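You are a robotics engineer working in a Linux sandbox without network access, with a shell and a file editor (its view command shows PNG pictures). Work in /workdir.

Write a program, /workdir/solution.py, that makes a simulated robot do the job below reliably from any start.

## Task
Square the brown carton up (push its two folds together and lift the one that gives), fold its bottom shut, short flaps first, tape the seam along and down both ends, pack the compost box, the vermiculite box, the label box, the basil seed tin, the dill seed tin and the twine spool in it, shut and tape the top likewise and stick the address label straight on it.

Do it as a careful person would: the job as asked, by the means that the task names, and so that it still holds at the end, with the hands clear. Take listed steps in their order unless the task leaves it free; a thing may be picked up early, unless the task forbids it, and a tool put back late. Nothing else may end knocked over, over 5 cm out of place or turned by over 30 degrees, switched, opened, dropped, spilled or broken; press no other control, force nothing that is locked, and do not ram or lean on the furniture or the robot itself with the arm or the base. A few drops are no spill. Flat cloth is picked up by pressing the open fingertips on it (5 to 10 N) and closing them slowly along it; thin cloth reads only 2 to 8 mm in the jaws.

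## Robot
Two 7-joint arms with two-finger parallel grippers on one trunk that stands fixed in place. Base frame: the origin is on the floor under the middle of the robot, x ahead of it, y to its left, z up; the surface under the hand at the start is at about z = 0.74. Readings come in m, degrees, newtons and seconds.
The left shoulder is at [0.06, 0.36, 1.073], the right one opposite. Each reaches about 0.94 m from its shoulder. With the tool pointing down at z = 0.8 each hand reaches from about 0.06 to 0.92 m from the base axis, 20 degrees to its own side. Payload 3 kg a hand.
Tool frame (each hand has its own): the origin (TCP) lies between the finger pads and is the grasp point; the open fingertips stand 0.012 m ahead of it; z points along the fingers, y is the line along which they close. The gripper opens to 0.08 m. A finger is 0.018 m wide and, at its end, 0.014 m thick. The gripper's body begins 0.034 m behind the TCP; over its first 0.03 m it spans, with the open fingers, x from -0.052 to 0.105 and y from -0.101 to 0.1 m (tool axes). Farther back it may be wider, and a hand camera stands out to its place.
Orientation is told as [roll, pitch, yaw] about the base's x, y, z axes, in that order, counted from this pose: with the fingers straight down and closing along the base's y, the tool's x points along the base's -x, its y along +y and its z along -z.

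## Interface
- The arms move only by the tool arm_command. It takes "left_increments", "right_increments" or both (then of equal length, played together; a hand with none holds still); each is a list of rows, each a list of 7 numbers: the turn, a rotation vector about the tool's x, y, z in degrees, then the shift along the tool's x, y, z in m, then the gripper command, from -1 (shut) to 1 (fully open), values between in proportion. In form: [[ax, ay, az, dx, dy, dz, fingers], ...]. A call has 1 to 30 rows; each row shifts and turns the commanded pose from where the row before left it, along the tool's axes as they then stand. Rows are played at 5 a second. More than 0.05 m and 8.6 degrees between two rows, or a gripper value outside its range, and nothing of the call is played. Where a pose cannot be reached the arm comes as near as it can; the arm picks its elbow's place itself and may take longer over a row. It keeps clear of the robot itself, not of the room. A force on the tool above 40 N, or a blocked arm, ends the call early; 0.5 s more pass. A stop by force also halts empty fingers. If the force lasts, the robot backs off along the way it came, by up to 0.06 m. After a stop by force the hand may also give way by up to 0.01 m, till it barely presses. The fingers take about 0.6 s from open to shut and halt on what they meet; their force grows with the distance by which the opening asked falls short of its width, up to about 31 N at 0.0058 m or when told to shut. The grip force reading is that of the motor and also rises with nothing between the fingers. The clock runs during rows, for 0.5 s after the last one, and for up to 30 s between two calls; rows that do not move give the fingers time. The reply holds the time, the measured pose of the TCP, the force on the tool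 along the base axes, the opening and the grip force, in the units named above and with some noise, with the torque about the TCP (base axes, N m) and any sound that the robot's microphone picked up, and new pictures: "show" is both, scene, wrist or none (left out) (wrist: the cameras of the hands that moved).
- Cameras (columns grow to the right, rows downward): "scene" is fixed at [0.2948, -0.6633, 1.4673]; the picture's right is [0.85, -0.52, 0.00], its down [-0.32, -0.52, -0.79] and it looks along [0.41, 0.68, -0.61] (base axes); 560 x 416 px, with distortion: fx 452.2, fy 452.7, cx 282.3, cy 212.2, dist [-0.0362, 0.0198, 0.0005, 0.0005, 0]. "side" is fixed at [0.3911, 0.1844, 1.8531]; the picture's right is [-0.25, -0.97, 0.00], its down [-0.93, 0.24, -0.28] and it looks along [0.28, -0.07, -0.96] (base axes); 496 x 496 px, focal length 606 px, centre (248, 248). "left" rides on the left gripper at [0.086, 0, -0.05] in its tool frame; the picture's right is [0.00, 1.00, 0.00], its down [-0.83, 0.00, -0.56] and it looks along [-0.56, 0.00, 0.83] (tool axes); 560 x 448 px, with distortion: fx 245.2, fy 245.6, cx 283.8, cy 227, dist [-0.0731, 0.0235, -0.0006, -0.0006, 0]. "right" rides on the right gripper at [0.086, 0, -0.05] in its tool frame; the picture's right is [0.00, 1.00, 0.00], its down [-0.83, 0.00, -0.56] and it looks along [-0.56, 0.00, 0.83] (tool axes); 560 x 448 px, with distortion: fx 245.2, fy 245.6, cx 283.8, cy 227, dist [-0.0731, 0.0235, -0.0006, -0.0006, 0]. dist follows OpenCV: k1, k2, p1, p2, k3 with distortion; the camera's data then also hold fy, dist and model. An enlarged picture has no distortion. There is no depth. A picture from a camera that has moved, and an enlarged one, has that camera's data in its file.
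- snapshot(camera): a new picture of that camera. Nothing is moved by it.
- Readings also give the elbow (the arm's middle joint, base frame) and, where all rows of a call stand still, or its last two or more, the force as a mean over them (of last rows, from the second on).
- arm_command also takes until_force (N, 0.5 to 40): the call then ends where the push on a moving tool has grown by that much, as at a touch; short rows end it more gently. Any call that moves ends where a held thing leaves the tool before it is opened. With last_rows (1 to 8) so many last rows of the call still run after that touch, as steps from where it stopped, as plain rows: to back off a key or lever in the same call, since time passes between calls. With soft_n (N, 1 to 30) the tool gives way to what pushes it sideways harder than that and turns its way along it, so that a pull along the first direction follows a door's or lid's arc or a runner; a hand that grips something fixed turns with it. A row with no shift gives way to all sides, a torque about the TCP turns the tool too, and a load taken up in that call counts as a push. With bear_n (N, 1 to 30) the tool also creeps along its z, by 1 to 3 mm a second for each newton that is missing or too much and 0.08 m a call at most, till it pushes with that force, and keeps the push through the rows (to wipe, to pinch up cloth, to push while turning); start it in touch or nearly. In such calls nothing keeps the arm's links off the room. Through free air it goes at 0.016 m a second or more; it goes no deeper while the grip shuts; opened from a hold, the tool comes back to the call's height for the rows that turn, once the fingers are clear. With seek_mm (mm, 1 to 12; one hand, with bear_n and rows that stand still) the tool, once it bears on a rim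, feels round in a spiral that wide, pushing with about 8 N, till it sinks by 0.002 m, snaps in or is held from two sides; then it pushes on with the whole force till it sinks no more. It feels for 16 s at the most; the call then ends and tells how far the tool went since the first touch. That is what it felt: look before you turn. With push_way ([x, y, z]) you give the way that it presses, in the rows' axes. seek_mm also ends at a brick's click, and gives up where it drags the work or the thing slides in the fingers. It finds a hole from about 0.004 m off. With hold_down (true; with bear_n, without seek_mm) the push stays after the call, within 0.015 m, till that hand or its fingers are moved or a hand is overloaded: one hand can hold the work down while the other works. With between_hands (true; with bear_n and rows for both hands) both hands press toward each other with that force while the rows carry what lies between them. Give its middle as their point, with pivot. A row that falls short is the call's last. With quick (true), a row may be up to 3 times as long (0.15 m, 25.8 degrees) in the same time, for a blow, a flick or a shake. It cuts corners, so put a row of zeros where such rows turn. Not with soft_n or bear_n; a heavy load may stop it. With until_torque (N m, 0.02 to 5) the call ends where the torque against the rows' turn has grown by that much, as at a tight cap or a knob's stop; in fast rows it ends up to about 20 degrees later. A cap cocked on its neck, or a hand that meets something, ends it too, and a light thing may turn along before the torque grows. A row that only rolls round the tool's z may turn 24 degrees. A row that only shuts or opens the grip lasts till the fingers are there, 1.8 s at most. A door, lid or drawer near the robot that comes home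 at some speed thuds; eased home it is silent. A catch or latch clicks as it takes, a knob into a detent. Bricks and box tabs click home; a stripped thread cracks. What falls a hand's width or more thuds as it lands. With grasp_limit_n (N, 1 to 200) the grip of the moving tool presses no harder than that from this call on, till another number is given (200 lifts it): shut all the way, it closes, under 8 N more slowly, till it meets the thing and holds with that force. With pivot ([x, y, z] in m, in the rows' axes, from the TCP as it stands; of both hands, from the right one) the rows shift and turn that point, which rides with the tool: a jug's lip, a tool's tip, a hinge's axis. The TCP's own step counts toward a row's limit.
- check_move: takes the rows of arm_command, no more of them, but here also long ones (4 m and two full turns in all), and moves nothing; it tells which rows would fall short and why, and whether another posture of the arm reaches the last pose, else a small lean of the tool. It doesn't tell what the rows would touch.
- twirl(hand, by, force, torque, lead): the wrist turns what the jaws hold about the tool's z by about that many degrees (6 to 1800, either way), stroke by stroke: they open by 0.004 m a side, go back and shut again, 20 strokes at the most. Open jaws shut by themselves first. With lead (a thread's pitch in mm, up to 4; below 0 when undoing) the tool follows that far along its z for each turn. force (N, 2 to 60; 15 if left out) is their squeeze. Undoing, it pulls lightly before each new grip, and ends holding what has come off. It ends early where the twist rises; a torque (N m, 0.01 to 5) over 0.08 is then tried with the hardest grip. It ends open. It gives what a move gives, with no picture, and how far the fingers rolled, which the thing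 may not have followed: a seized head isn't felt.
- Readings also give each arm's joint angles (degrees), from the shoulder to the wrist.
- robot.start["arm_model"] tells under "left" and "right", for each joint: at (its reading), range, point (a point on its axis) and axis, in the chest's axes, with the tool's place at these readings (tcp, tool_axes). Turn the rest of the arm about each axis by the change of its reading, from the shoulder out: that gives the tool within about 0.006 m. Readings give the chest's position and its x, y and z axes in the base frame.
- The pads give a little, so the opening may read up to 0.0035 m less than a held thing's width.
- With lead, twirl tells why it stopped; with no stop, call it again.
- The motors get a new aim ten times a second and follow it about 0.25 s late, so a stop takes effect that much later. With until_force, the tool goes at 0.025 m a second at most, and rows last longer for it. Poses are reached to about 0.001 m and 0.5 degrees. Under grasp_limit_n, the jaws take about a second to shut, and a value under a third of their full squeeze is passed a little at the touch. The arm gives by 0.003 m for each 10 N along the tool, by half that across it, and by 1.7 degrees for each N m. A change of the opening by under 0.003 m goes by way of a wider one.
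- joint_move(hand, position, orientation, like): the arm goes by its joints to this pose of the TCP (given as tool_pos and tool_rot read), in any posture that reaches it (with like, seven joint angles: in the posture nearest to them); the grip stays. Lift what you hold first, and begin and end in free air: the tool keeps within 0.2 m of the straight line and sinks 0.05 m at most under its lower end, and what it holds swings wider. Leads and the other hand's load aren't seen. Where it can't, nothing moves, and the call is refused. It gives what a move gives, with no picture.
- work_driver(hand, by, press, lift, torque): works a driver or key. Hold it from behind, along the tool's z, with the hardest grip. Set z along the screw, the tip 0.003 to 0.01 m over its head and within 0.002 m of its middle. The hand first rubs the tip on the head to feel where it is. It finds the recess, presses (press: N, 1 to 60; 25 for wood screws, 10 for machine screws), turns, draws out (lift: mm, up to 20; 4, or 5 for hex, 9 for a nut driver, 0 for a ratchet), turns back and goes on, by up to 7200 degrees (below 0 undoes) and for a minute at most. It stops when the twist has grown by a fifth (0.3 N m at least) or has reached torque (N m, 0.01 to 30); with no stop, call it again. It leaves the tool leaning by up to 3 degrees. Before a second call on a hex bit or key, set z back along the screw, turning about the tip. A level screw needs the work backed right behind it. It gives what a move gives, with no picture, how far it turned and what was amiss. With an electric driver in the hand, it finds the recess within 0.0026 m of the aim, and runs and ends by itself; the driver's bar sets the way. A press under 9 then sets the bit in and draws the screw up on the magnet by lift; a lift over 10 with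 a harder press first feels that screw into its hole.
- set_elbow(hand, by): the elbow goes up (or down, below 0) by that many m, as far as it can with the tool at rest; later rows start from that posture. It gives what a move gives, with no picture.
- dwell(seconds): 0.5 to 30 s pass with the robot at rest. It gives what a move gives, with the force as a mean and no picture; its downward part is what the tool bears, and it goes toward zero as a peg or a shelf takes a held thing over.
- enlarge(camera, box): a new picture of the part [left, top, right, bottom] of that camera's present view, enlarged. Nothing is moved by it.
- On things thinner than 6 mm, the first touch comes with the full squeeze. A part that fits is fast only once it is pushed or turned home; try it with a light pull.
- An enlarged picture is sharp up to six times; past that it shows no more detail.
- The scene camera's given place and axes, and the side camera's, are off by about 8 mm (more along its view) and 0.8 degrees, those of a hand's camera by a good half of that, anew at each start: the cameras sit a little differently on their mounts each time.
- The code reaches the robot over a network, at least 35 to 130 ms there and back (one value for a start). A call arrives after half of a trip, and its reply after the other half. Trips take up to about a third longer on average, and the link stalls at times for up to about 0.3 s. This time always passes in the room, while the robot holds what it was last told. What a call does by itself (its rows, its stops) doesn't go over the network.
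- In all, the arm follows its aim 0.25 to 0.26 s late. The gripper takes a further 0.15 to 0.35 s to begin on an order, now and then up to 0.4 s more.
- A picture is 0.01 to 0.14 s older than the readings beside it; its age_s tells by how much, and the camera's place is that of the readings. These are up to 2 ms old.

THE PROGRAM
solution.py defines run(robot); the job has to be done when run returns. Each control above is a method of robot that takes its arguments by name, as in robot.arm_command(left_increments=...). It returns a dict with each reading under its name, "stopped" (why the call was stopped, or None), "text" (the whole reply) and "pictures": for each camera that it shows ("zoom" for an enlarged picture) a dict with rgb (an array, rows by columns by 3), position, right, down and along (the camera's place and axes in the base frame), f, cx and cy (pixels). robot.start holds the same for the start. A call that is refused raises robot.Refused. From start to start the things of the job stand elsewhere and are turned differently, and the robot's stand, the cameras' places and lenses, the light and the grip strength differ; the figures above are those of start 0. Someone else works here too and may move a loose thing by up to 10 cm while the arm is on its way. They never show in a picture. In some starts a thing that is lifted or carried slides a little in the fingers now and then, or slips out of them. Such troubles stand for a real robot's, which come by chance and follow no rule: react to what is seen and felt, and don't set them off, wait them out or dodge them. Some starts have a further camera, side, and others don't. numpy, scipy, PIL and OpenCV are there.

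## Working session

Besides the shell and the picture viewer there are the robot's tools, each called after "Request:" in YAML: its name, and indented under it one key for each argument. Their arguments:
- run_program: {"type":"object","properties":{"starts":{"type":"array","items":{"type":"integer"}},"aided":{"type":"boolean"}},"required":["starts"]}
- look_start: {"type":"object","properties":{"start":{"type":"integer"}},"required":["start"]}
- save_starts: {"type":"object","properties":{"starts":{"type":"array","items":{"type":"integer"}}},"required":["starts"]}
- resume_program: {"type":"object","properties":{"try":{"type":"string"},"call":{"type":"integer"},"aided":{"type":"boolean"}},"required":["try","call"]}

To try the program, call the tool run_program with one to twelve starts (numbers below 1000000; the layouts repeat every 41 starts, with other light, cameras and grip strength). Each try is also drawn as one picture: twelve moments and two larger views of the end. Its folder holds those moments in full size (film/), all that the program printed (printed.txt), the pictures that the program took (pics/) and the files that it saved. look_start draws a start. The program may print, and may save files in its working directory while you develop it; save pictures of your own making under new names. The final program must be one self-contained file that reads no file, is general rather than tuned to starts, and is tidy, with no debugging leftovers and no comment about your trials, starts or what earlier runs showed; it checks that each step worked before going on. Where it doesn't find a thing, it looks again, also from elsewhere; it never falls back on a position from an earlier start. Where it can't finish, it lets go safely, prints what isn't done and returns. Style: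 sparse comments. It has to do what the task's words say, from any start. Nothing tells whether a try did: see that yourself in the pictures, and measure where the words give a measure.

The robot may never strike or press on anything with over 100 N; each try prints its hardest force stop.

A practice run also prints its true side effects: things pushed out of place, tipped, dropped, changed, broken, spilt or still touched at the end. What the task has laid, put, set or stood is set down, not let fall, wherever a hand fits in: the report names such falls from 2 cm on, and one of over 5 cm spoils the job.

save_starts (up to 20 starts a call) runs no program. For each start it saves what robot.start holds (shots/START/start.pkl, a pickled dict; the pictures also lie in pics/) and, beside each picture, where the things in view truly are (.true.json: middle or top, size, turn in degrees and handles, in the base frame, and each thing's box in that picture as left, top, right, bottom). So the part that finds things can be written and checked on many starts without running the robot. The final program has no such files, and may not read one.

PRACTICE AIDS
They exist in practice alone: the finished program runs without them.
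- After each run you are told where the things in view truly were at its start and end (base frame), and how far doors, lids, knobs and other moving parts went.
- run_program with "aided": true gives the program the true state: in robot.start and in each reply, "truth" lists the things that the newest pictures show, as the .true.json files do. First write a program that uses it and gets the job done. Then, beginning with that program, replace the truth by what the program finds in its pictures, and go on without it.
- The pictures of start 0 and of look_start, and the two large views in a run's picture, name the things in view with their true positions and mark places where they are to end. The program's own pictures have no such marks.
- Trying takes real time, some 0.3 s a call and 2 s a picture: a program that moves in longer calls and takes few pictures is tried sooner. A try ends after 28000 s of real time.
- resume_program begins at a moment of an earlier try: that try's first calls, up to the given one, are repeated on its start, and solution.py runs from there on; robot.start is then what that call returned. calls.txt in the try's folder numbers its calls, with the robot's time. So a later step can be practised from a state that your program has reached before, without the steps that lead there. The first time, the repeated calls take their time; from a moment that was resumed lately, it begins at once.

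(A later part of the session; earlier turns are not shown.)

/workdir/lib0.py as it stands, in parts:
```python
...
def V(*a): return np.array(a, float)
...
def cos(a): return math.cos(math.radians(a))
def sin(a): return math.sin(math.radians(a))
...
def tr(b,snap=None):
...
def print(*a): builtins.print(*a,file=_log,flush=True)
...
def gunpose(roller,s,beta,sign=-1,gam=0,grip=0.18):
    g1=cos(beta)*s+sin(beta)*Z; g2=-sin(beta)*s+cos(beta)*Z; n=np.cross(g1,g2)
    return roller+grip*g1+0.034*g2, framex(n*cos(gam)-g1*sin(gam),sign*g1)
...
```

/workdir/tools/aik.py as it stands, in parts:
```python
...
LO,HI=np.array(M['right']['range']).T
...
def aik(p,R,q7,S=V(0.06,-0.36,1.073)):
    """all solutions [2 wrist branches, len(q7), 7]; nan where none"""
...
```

```bash
cd /workdir && cat >> tools/aik.py <<'E'
Q7=np.arange(-205,118,3.0)
def nodes(p,R,S=V(0.06,-0.36,1.073)):
    q=aik(p,R,Q7,S).reshape(-1,7); q=q[~np.isnan(q).any(1)]
    m=np.minimum(q-LO,HI-q); m[:,3]=np.minimum(m[:,3]*1.5,(q[:,3]-35)); m[:,1]=np.minimum(m[:,1],99)
    m=m.min(1); k=m>0
    return q[k],m[k]
def dense(P,n=4):
    out=[P[0]]
    for (p,R),(pp,RR) in zip(P,P[1:]):
        rv=Rot.from_matrix(RR@R.T).as_rotvec()
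        out+=[(p+(pp-p)*s,Rot.from_rotvec(rv*s).as_matrix()@R) for s in np.linspace(0,1,n+1)[1:]]
    return out
def dp(P,S=V(0.06,-0.36,1.073),n=4):
    prev=None; hist=[]
    for p,R in dense(P,n):
        q,m=nodes(p,R,S)
        if not len(q): return -1,None
        if prev is None: val=m; bk=None
        else:
            d=np.abs(q[:,None]-prev[0][None]).max(-1)
            c=np.where(d<22,prev[1][None]-d*1e-3,-1); bk=c.argmax(1); val=np.minimum(m,c.max(1))+1e-3*m
        prev=(q,val); hist.append((q,bk))
    i=val.argmax(); best=val[i]; tr=[]
    for q,bk in hist[::-1]:
        tr.append(q[i]); i=bk[i] if bk is not None else 0
    return best,np.array(tr[::-1])
E
cat > tmp/x.py <<'E'
import sys; sys.path.insert(0,'/workdir/tools')
from aik import *
def path(O,az,ztop,sign,gam):
    s=V(cos(az),sin(az),0); top=V(O[0],O[1],ztop)
    E1=top-0.1205*s; E2=top+0.1205*s
    return [gunpose(p,s,90-t,sign,gam) for p,t in ((E1-0.02*s-0.05*Z,-15),(E1+0.012*Z,-15),(top-0.05*s+0.012*Z,0),(top+0.03*s+0.012*Z,15),(E2+0.012*Z,40),(E2,57),(E2-0.06*Z,60))]
for sign,gam in ((1,0),(1,15),(-1,25)):
  print('sign',sign,'gam',gam, 'delta',list(range(60,150,10)))
  for D in (0.45,0.5,0.55,0.6,0.65):
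    print(D,[int(min(dp(path((0.06+D*cos(25),-0.36+D*sin(25)),25+de,z,sign,gam))[0] for z in (0.92,0.848))) for de in range(60,150,10)],flush=True)
E
time python3 tmp/x.py | tail -18
```

```text
sign 1 gam 0 delta [60, 70, 80, 90, 100, 110, 120, 130, 140]
0.45 [-1, -1, -1, -1, -1, -1, -1, -1, -1]
0.5 [-1, -1, -1, -1, -1, -1, -1, 2, 6]
0.55 [-1, -1, -1, -1, -1, -1, -1, 10, 15]
0.6 [1, -1, -1, -1, -1, -1, -1, 14, 24]
0.65 [4, -1, -1, -1, -1, -1, -1, 16, 30]
sign 1 gam 15 delta [60, 70, 80, 90, 100, 110, 120, 130, 140]
0.45 [-1, 0, 4, 4, 4, 0, -1, -1, -1]
0.5 [-1, 0, 4, 4, 4, -1, -1, -1, -1]
0.55 [-1, -1, 4, 4, 3, -1, -1, -1, 3]
0.6 [-1, -1, 3, 4, 3, -1, -1, -1, 11]
0.65 [-1, -1, 0, 5, 3, -1, -1, -1, 8]
sign -1 gam 25 delta [60, 70, 80, 90, 100, 110, 120, 130, 140]
0.45 [3, 13, 16, 18, 16, 9, 0, -1, -1]
0.5 [4, 13, 15, 22, 21, 17, 9, -1, -1]
0.55 [4, 9, 15, 22, 21, 16, 11, -1, -1]
0.6 [6, 10, 16, 22, 18, 15, 8, -1, -1]
0.65 [8, 10, 17, 23, 21, 16, 6, -1, -1]
real	0m7.421s
user	0m6.537s
sys	0m0.158s
```

```bash
cd /workdir; ls; ls runs; ls tools tmp
```

```text
exp.py
lib0.py
log.txt
pics
runs
shots
solution.py
start0
tmp
tools
004_start1
005_start0
006_start0
007_start0
008_start0
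009_start0
010_start0
011_start0
012_start0
013_start0
014_start0
015_start0
016_start0
017_start0
018_start0
019_start0
020_start0
021_start0
022_start0
023_start0
024_start0
025_start0
026_start0
tmp:
a.png
b.png
lay.py
x.py

tools:
aik.py
cam.py
kin.py
mont.py
summ.py
```

```bash
cd /workdir; cat lib0.py; echo ------; cat exp.py; echo -----; cat tools/aik.py
```

```text
import math
import numpy as np
import cv2
from scipy.spatial.transform import Rotation as Rot

R0 = np.diag([-1.0, 1.0, -1.0])
X,Y,Z=np.eye(3)
def V(*a): return np.array(a, float)
def unit(v):
    v=np.asarray(v,float); return v/np.linalg.norm(v)
def rpy(r,p,y): return Rot.from_euler('xyz',[r,p,y],degrees=True).as_matrix()@R0
def rot(axis,deg): return Rot.from_rotvec(unit(axis)*math.radians(deg)).as_matrix()
def frame(z,y):
    z=unit(z); y=np.asarray(y,float); y=unit(y-z*(y@z)); return np.column_stack([np.cross(y,z),y,z])
def framex(z,x):
    z=unit(z); x=np.asarray(x,float); x=unit(x-z*(x@z)); return np.column_stack([x,np.cross(z,x),z])
def cos(a): return math.cos(math.radians(a))
def sin(a): return math.sin(math.radians(a))
def gap(w): return float(np.clip(w/0.04-1,-1,1))
HANDS=('left','right')
class Bot:
    def __init__(s,robot):
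        s.r=robot; s.last=robot.start
        s.grip={h:(gap(s.last[h+'_finger_gap']) if s.last[h+'_gripper_force']<3 else -1.0) for h in HANDS}
        s.cmd={}
        for h in HANDS: s.sync(h)
    def pos(s,h): return V(*s.last[h+'_tool_pos'])
    def ori(s,h): return rpy(*s.last[h+'_tool_rot'])
    def force(s,h): return V(*s.last[h+'_contact_force'])
    def sync(s,h):
        R=s.ori(h); f=R.T@s.force(h)
        give=R@(f*V(0.00015,0.00015,0.0003)) if np.linalg.norm(f)>2.5 else 0
        s.cmd[h]=(s.pos(h)-give,R)
    def count(s,h,w,step,turn):
        p,R=s.cmd[h]
        q=p if w[0] is None else np.asarray(w[0],float); Q=R if w[1] is None else w[1]
        a=np.degrees(Rot.from_matrix(R.T@Q).magnitude())
        return max(1,math.ceil(max(np.linalg.norm(q-p)/step,a/turn)-1e-6))
    def rows(s,h,w,n):
        p,R=s.cmd[h]; out=[]
        if len(w)>2 and w[2] is not None: s.grip[h]=w[2]
        q=p if w[0] is None else np.asarray(w[0],float); Q=R if w[1] is None else w[1]
        rv=Rot.from_matrix(R.T@Q).as_rotvec(); d=(q-p)/n
        for i in range(n):
            out.append([float(x) for x in (*np.degrees(rv/n),*(R.T@d),s.grip[h])])
            R=R@Rot.from_rotvec(rv/n).as_matrix()
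        s.cmd[h]=(q,R)
        return out
    def go(s,step=0.04,turn=8.0,left=None,right=None,hold=0,**kw):
        ways={h:w for h,w in (('left',left),('right',right)) if w}
        rr={h:[] for h in ways}
        for i in range(max(len(w) for w in ways.values())):
            now={h:(w[i] if i<len(w) else (None,None)) for h,w in ways.items()}
            n=max(s.count(h,w,step,turn) for h,w in now.items())
            for h,w in now.items(): rr[h]+=s.rows(h,w,n)
        n=max(len(x) for x in rr.values())+hold
        for h in rr: rr[h]+=[[0,0,0,0,0,0,s.grip[h]]]*(n-len(rr[h]))
        odd=False
        for i in range(0,n,30):
            k=dict(kw)
            if i+30<n: k.pop('show',None)
            s.last=s.r.arm_command(**{h+'_increments':x[i:i+30] for h,x in rr.items()},**k)
            t=short(s)
            if t and not (kw.get('until_force') and 'as was asked' in t[0]): print('   !',t)
            if s.last['stopped']:
                odd=True
                if 'passed its limit' in s.last['text'] and not kw.get('until_force'): s.say('STOP'); raise RuntimeError('force stop')
                break
        for h in rr:
            err=np.linalg.norm(s.pos(h)-s.cmd[h][0])
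            if odd or 'bear_n' in kw or 'soft_n' in kw: s.sync(h)
            elif err>0.004+0.0004*np.linalg.norm(s.force(h)):
                print('   ! off',h,round(err,4)); s.sync(h)
        return s.last
    def say(s,tag='',hs=HANDS):
        l=s.last
        print(tag,'t',l['t'],*[f"| {h[0]} {np.round(l[h+'_tool_pos'],3).tolist()} F{l[h+'_contact_force']} g{l[h+'_finger_gap']}" for h in hs])

CAM=V(0.086,0,-0.05); CAX=np.array([[0,-0.827,-0.5623],[1,0,0],[0,-0.5623,0.827]])
def campose(eye,target,right):
    a=unit(np.asarray(target)-eye); r=np.asarray(right,float); r=unit(r-a*(r@a)); d=np.cross(a,r)
    R=np.column_stack([r,d,a])@CAX.T
    U,_,W=np.linalg.svd(R); R=U@W
    return eye-R@CAM,R
def project(pic,P):
    P=np.atleast_2d(P)-pic['position']
    x=P@pic['right']/(P@pic['along']); y=P@pic['down']/(P@pic['along'])
    if 'dist' in pic:
        k1,k2,p1,p2,k3=pic['dist']; r2=x*x+y*y; g=1+k1*r2+k2*r2*r2+k3*r2**3
        x,y=x*g+2*p1*x*y+p2*(r2+2*x*x),y*g+p1*(r2+2*y*y)+2*p2*x*y
    return np.stack([pic['cx']+pic['f']*x,pic['cy']+pic.get('fy',pic['f'])*y],-1)
def zoom(b,cam,P,half):
    pic=b.last['pictures'].get(cam) or b.r.start['pictures'].get(cam) or b.r.snapshot(camera=cam)['pictures'][cam]
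    u,v=project(pic,P)[0]; H,W=pic['rgb'].shape[:2]
    u=min(max(u,half),W-half); v=min(max(v,half),H-half)
    return b.r.enlarge(camera=cam,box=[int(u-half),int(v-half),int(u+half),int(v+half)])
def tr(b,snap=None):
    t=b.last.get('truth') if snap is None else (b.r.snapshot(camera=snap)['truth'] if isinstance(snap,str) else snap['truth'])
    out=[]
    for x in t or []:
        n=x['name']
        if n=='brown carton': out.append(f"C{x['centre']} yaw{x['yaw']} tilt{x['tilt']}")
        elif 'now' in x: out.append(''.join(w[0] for w in n.split()[2:])+f"={x['now']:.1f}")
    print('   truth',' '.join(sorted(out)))
    return {x['name']:x for x in t or []}
def short(b):
    l=b.last
    return [x for x in l['text'].split('\n') if not any(x.startswith(k) for k in('t:','left_','right_','stops so far','chest','right joints','left joints'))]
def flat_truth(T):
    c=T['brown carton']; u=V(cos(c['yaw']),sin(c['yaw']),0)
    return V(*c['centre'][:2],0.74)+0.075*u,u
import builtins
_log=open('log.txt','w')
def print(*a): builtins.print(*a,file=_log,flush=True)
def lean(out,a): return framex(-Z*cos(a)-out*sin(a),out)
def at(p,R): return p-R@V(-0.009,0,0.012),R
def gunpose(roller,s,beta,sign=-1,gam=0,grip=0.18):
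    g1=cos(beta)*s+sin(beta)*Z; g2=-sin(beta)*s+cos(beta)*Z; n=np.cross(g1,g2)
    return roller+grip*g1+0.034*g2, framex(n*cos(gam)-g1*sin(gam),sign*g1)
def ft(b,h,tag=''):
    l=b.last; print(tag,'t',l['t'],np.round(b.pos(h),3).tolist(),'F',l[h+'_contact_force'],'T',l[h+'_ft_torque'],'gap',l[h+'_finger_gap'],l[h+'_gripper_force'],'q',np.round(l[h+'_joint angles']).astype(int).tolist())
def watch(b,cam,P,half):
    b.last2=b.r.snapshot(camera=cam); pic=b.last2['pictures'][cam]
    u,v=project(pic,P)[0]; H,W=pic['rgb'].shape[:2]
    u=min(max(u,half),W-half); v=min(max(v,half),H-half)
    return b.r.enlarge(camera=cam,box=[int(u-half),int(v-half),int(u+half),int(v+half)])
T=0.0035
def square(b,c,u,top=133,ha='left',hb='right',dbg=False):
    v=np.cross(Z,u); g=0.04
    A=c-0.18*u; B=c+0.18*u
    def RB(al): return frame(-Z*cos(al)-u*sin(al),-u)
    def f1(p,al,e=0.0): R=RB(al); return p-R@V(0,-g/2,0.012-e),R,gap(g)
    RA=lean(-u,8)
    b.go(**{ha:[(*at(A-0.012*u+0.03*Z,RA),gap(.06))],hb:[f1(B+0.012*u+0.035*Z,20)]})
    b.go(**{ha:[at(A-0.012*u+0.0035*Z,RA)],hb:[f1(B+0.012*u+0.009*Z,20)]},step=0.01); b.say('down')
    b.go(**{ha:[at(A-0.002*u+0.0035*Z,RA)]})
    b.go(**{hb:[f1(B-0.012*u+0.009*Z,20)]},until_force=4); b.say('pushed')
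    pa=b.pos(ha)+b.ori(ha)@V(-0.009,0,0.012); pb=b.pos(hb)+b.ori(hb)@V(0,-g/2,0.012)
    print('len',(pb-pa)@u,pa,pb)
    C=pa+0.2095*u; C[2]=0.7435
    def H(th): return C+0.1495*(cos(th)*u+sin(th)*Z)
    def pB(th):
        sq=np.interp(th,[2.3,3,5,10,20,40,75],[.004,.008,.011,.011,.008,.003,0])
        dz=np.interp(th,[0,70,85,100,120],[0,0,.003,.003,.0005])
        al=np.interp(th,[10,55,68,95,110],[20,20,7,7,0])
        if th<=60:
            e=np.interp(th,[10,30],[0,0.003])
            return f1(H(th)+(T*sin(th)-sq)*u,al,e)
        R=RB(al)
        if th<68: return f1(H(th)+(T*sin(th)-sq)*u,al,0.003)
        return H(th)+(T-sq-g*cos(al))*u+(T-dz)*Z-R@V(0,g/2,0.012),R,gap(g)
    def pA(th):
        a=np.interp(th,[30,60],[8,28]); h=max(0.0035,0.018*sin(a)+0.0012)
        du=np.interp(th,[0,30,60,75],[0,-0.001,0,-0.0015])
        if th>70: du=min(du,((h+0.0644)*cos(th)-T)/sin(th)-0.0126)
        p=pa*V(1,1,0)+Z*(0.74+h)+u*du
        return at(p,lean(-u,a))
    def move(seq,both=True):
        w={hb:[pB(t) for t in seq]}
        if both: w[ha]=[pA(t) for t in seq]
        b.go(**w,step=0.05,turn=8.5,hold=2); b.say(f'th{seq[-1]}')
        if dbg: tr(b,'side')
    move([2.3,3,5,7,10]); move(range(13,41,3)); move(range(43,65,3)); move(range(66,93,2))
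    b.go(**{ha:[(b.cmd[ha][0]-0.02*u+0.003*Z,None),(b.cmd[ha][0]-0.2*u+0.15*Z,None)]}); b.say('A away')
    move(range(94,125,3),False); move(list(range(127,top,3))+[top],False)
    for i in range(3):
        b.last=b.r.dwell(seconds=2); b.say('dwell')
    move(range(top-3,110,-3),False); move(range(108,88,-3),False)
    b.go(**{hb:[(b.cmd[hb][0]+0.01*Z+0.003*u,None),(b.cmd[hb][0]+0.06*Z+0.04*u,None)]},step=0.005)

HL,HW,HH,FL=0.1085,0.0785,0.0505,0.075
def ends(u): return {'left':-u,'right':u} if u[1]<0 else {'left':u,'right':-u}
def carry(b,O,Rc,ang,O2,yaw=0,off=V(0,0,0),a=42,g=0.05,mid=0.5,sq=0.0035,floor=None):
    u=Rc[:,0]; e=Rc.T@rot(u,-ang*mid)@Z
    sg={h:np.sign(o@u) for h,o in ends(u).items()}
    def pose(h,O,Rc,d,up=0):
        out=sg[h]*X
        R=Rc@framex(-e*sin(a)-out*cos(a),out)
        return (*at(O+Rc@(off+out*(HL+d))+up*Z,R),gap(g))
    b.go(**{h:[pose(h,O,Rc,0.08,0.15),pose(h,O,Rc,0.06,0.02),pose(h,O,Rc,0.03)] for h in HANDS}); b.say('near')
    b.go(**{h:[pose(h,O,Rc,-sq)] for h in HANDS},step=0.006,hold=2); b.say('held')
    way={h:[] for h in HANDS}
    n=16
    for k in range(n+1):
        t=k/n; Rk=rot(Z,yaw*t)@rot(u,ang*t)@Rc
        low=abs(Rk[2,1])*(HH+FL if Rk[2,1]<0 or floor is None else floor)+abs(Rk[2,2])*HW
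        Ok=O+(O2-O)*t; Ok[2]=0.74+low+0.015
        for h in HANDS: way[h].append(pose(h,Ok,Rk,-sq))
    b.go(**way,step=0.02); b.say('turned')
    b.go(**{h:[pose(h,O2,Rk,-sq)] for h in HANDS},step=0.005,hold=2); b.say('down')
    b.go(**{h:[pose(h,O2,Rk,0.01)] for h in HANDS},step=0.005)
    b.go(**{h:[pose(h,O2,Rk,0.04),pose(h,O2,Rk,0.05,0.15)] for h in HANDS})
    return Rk
def front(T):
    c=T['brown carton']; return V(*c['centre']),V(cos(c['yaw']),sin(c['yaw']),0)

def sides(d): return {'left':d,'right':-d} if d[1]+0.3*d[0]>0 else {'left':-d,'right':d}
def onflap(hinge,out,ph,r,lam,side=1,g=0.0):
    R=lean(out,lam); d=cos(ph)*Z-sin(ph)*out; n=side*(sin(ph)*Z+cos(ph)*out)
    if side>0 and ph<-lam: return (*at(hinge+FL*d+T*n+(FL-r)*R[:,2],R),gap(g))
    if side<0 and ph>-lam: return hinge+FL*d+(FL-r)*R[:,2]-R@V(0.009,0,0.012),R,gap(g)
    c=min((R@V(x,0,0.012) for x in(-0.009,0.009)),key=lambda c:c@n)
    p=hinge+r*d+(T if side>0 else 0)*n
    return p-R@V(0,0,0.012)-n*((c-R@V(0,0,0.012))@n),R,gap(g)
def splay(b,top,w,to=-70,g=0.03):
    S=sides(w); P=lambda h,ph,r=0.055: onflap(top+0.075*S[h],S[h],ph,r,22,-1,g)
    b.go(**{h:[(P(h,10)[0]+0.07*Z+0.05*S[h],*P(h,10)[1:]),(P(h,10)[0]+0.04*Z,None),P(h,10)] for h in HANDS}); b.say('in')
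    b.go(**{h:[P(h,ph) for ph in range(0,to-1,-5)] for h in HANDS},hold=5); b.say('splayed')
    b.go(**{h:[P(h,ph) for ph in range(to,-20,10)]+[(P(h,-25)[0]+0.05*Z,None)] for h in HANDS})
def fold(b,top,d,dist,a0,a1,lam,r1,wait=1,g=0.03,dbg=None):
    S=sides(d); P=lambda h,ph: onflap(top+dist*S[h],S[h],ph,np.interp(ph,[-40,0,80],[0.056,0.052,r1]),np.interp(ph,[0,60],[0,lam]),1,g)
    b.go(**{h:[(P(h,a0)[0]*V(1,1,0)+(top[2]+0.13)*Z+0.01*S[h],*P(h,a0)[1:]),(P(h,a0)[0]+0.01*S[h],None)] for h in HANDS}); b.say('beside')
    seq=list(np.arange(a0,a1,6))+[a1]
    for k in range(0,len(seq),8):
        b.go(**{h:[P(h,ph) for ph in seq[k:k+8]] for h in HANDS},hold=2); b.say(f'ph{seq[k:k+8][-1]}')
        if dbg: tr(b,dbg)
    b.last=b.r.dwell(seconds=wait); b.say('waited')
    b.go(**{h:[P(h,ph) for ph in np.arange(a1,59,-8)]+[(P(h,60)[0]*V(1,1,0)+(top[2]+0.13)*Z+0.06*S[h],None)] for h in HANDS})
def standing(T):
    c=T['brown carton']; u=V(cos(c['yaw']),sin(c['yaw']),0); return V(*c['centre']),u
------
def run(robot):
    b=Bot(robot); h='right'; gam=25
    O=V(0.462,-0.001,0.866); u=V(cos(-55),sin(-55),0); s=-u; n=np.cross(s,Z)
    G=lambda p,t: gunpose(p,s,90-t,-1,gam)
    top=O+0.0545*Z; E1=top-0.1085*s; E2=top+0.1085*s
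    b.go(left=[(b.cmd['left'][0]-0.003*Z,None)],hold=2); b.say(); tr(b,'side')
    for ds,dz in ((-0.009,0.002),(-0.009,0.009),(-0.005,0.015),(0.002,0.015),(0.005,0.0105)):
        b.go(right=[G(E1+ds*s+dz*Z,-15)],step=0.004,hold=2); ft(b,h,f'edge{ds} {dz}')
    for d in (0.02,0.04,0.06,0.09,0.12):
        b.go(right=[G(E1+0.0105*Z+d*s,-15+d*125)],step=0.01,hold=2); ft(b,h,f'top{d}')
    tr(b,'side'); watch(b,'scene',top,70)
    b.go(left=[(b.cmd['left'][0]+0.03*Z,None)],step=0.005); tr(b,'side')
    b.go(left=[(b.cmd['left'][0]+0.1*Z+0.15*Y+0.1*X,None),campose(E2+0.24*n+0.06*s+0.07*Z,E2,np.cross(-n,Z))],step=0.03)
    for d in (0.15,0.18,0.21):
        b.go(right=[G(E1+0.0105*Z+d*s,0)],step=0.01,hold=2); ft(b,h,f'top{d}')
    watch(b,'left',E2,100)
    for d in (0.02,0.04,0.075):
        b.go(right=[G(E2+d*s+0.012*Z,5)],step=0.01,hold=2); ft(b,h,f'out{d}')
    watch(b,'left',E2+0.03*s,100)
    for a in (20,35,45,52,58):
        b.go(right=[G(E2+0.075*(cos(a)*s-sin(a)*Z)+0.012*(sin(a)*s+cos(a)*Z),8)],step=0.005,hold=2); ft(b,h,f'arc{a}')
        if a in(35,58): watch(b,'left',E2+0.03*s-0.02*Z,100)
    b.go(right=[(b.cmd[h][0]+0.03*s,None),(b.cmd[h][0]+0.03*s+0.06*Z,None)],step=0.01,hold=2); ft(b,h,'away')
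    watch(b,'left',E2+0.03*s,100)
-----
import sys; sys.path.insert(0,'/workdir/tools')
from kin import *
LO,HI=np.array(M['right']['range']).T
def sang(a,b,ax): return np.degrees(np.arctan2((np.cross(a,b)*ax).sum(-1),(a*b).sum(-1)))
def U(v): return v/np.linalg.norm(v,axis=-1,keepdims=True)
p0,Rz,P0,A0=fk('right',np.zeros(7))
def aik(p,R,q7,S=V(0.06,-0.36,1.073)):
    """all solutions [2 wrist branches, len(q7), 7]; nan where none"""
    z=R[:,2]; a6l=Rz.T@A0[5]; s7=np.sign(A0[6]@Rz[:,2]); x6l=Rz.T@X6
    c,s=np.cos(np.radians(-q7*s7)),np.sin(np.radians(-q7*s7))
    rz=lambda v: np.stack([c*v[0]-s*v[1],s*v[0]+c*v[1],0*c],-1)@R.T
    a6,x6=rz(a6l),rz(x6l)
    p6=p-D7*z-0.088*x6; r=p6-S; d=np.linalg.norm(r,axis=-1); e=r/d[:,None]
    L24,L46=np.hypot(.316,.0825),np.hypot(.384,.0825)
    with np.errstate(invalid='ignore'):
        w=np.arccos((L46**2+d*d-L24**2)/(2*L46*d)); al=w+np.arctan(.0825/.384)*SG
        be=np.arccos((L24**2+d*d-L46**2)/(2*L24*d))+np.arctan(.0825/.316)*SG
        ez,ex=e@z,(e*x6).sum(-1); out=[]
        for br in (1,-1):
            th=np.arctan2(ex,ez)+br*np.arccos(np.cos(al)/np.hypot(ez,ex))
            z5=np.cos(th)[:,None]*z+np.sin(th)[:,None]*x6
            up=-U(z5-e*(z5*e).sum(-1,keepdims=True))
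            z3=np.cos(be)[:,None]*e+np.sin(be)[:,None]*up
            a4=np.cross(up,e)*S4
            q2=np.degrees(np.arccos(z3[:,2])); q1=np.degrees(np.arctan2(z3[:,1],z3[:,0]))
            a2=np.stack([-np.sin(np.radians(q1)),np.cos(np.radians(q1)),0*q1],-1)
            q3=sang(a2*S4,a4,z3); q4=sang(z3,z5,a4); q5=sang(a4*S6,a6,z5); q6=sang(z5,z+0*z5,a6)
            q6=np.where(q6<-90,q6+360,q6)
            out.append(np.stack([q1,q2,q3,q4,q5,q6,q7],-1))
    return np.array(out)
X6=P0[6]-P0[4]; X6=unit(X6-A0[6]*(X6@A0[6])); D7=0.2104; SG=1; S4=np.sign(A0[3][1]); S6=np.sign(A0[3]@A0[5])
if __name__=='__main__':
    print(np.round(P0,3),np.round(A0,2),p0,Rz)
    for q in ([10,30,20,110,110,70,-130],[-40,40,60,130,20,-10,30]):
        p,R,_,_=fk('right',q); print(q,np.round(aik(p,R,V(q[6]))[:,0]))
Q7=np.arange(-205,118,3.0)
def nodes(p,R,S=V(0.06,-0.36,1.073)):
    q=aik(p,R,Q7,S).reshape(-1,7); q=q[~np.isnan(q).any(1)]
    m=np.minimum(q-LO,HI-q); m[:,3]=np.minimum(m[:,3]*1.5,(q[:,3]-35)); m[:,1]=np.minimum(m[:,1],99)
    m=m.min(1); k=m>0
    return q[k],m[k]
def dense(P,n=4):
    out=[P[0]]
    for (p,R),(pp,RR) in zip(P,P[1:]):
        rv=Rot.from_matrix(RR@R.T).as_rotvec()
        out+=[(p+(pp-p)*s,Rot.from_rotvec(rv*s).as_matrix()@R) for s in np.linspace(0,1,n+1)[1:]]
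    return out
def dp(P,S=V(0.06,-0.36,1.073),n=4):
    prev=None; hist=[]
    for p,R in dense(P,n):
        q,m=nodes(p,R,S)
        if not len(q): return -1,None
        if prev is None: val=m; bk=None
        else:
            d=np.abs(q[:,None]-prev[0][None]).max(-1)
            c=np.where(d<22,prev[1][None]-d*1e-3,-1); bk=c.argmax(1); val=np.minimum(m,c.max(1))+1e-3*m
        prev=(q,val); hist.append((q,bk))
    i=val.argmax(); best=val[i]; tr=[]
    for q,bk in hist[::-1]:
        tr.append(q[i]); i=bk[i] if bk is not None else 0
    return best,np.array(tr[::-1])
```

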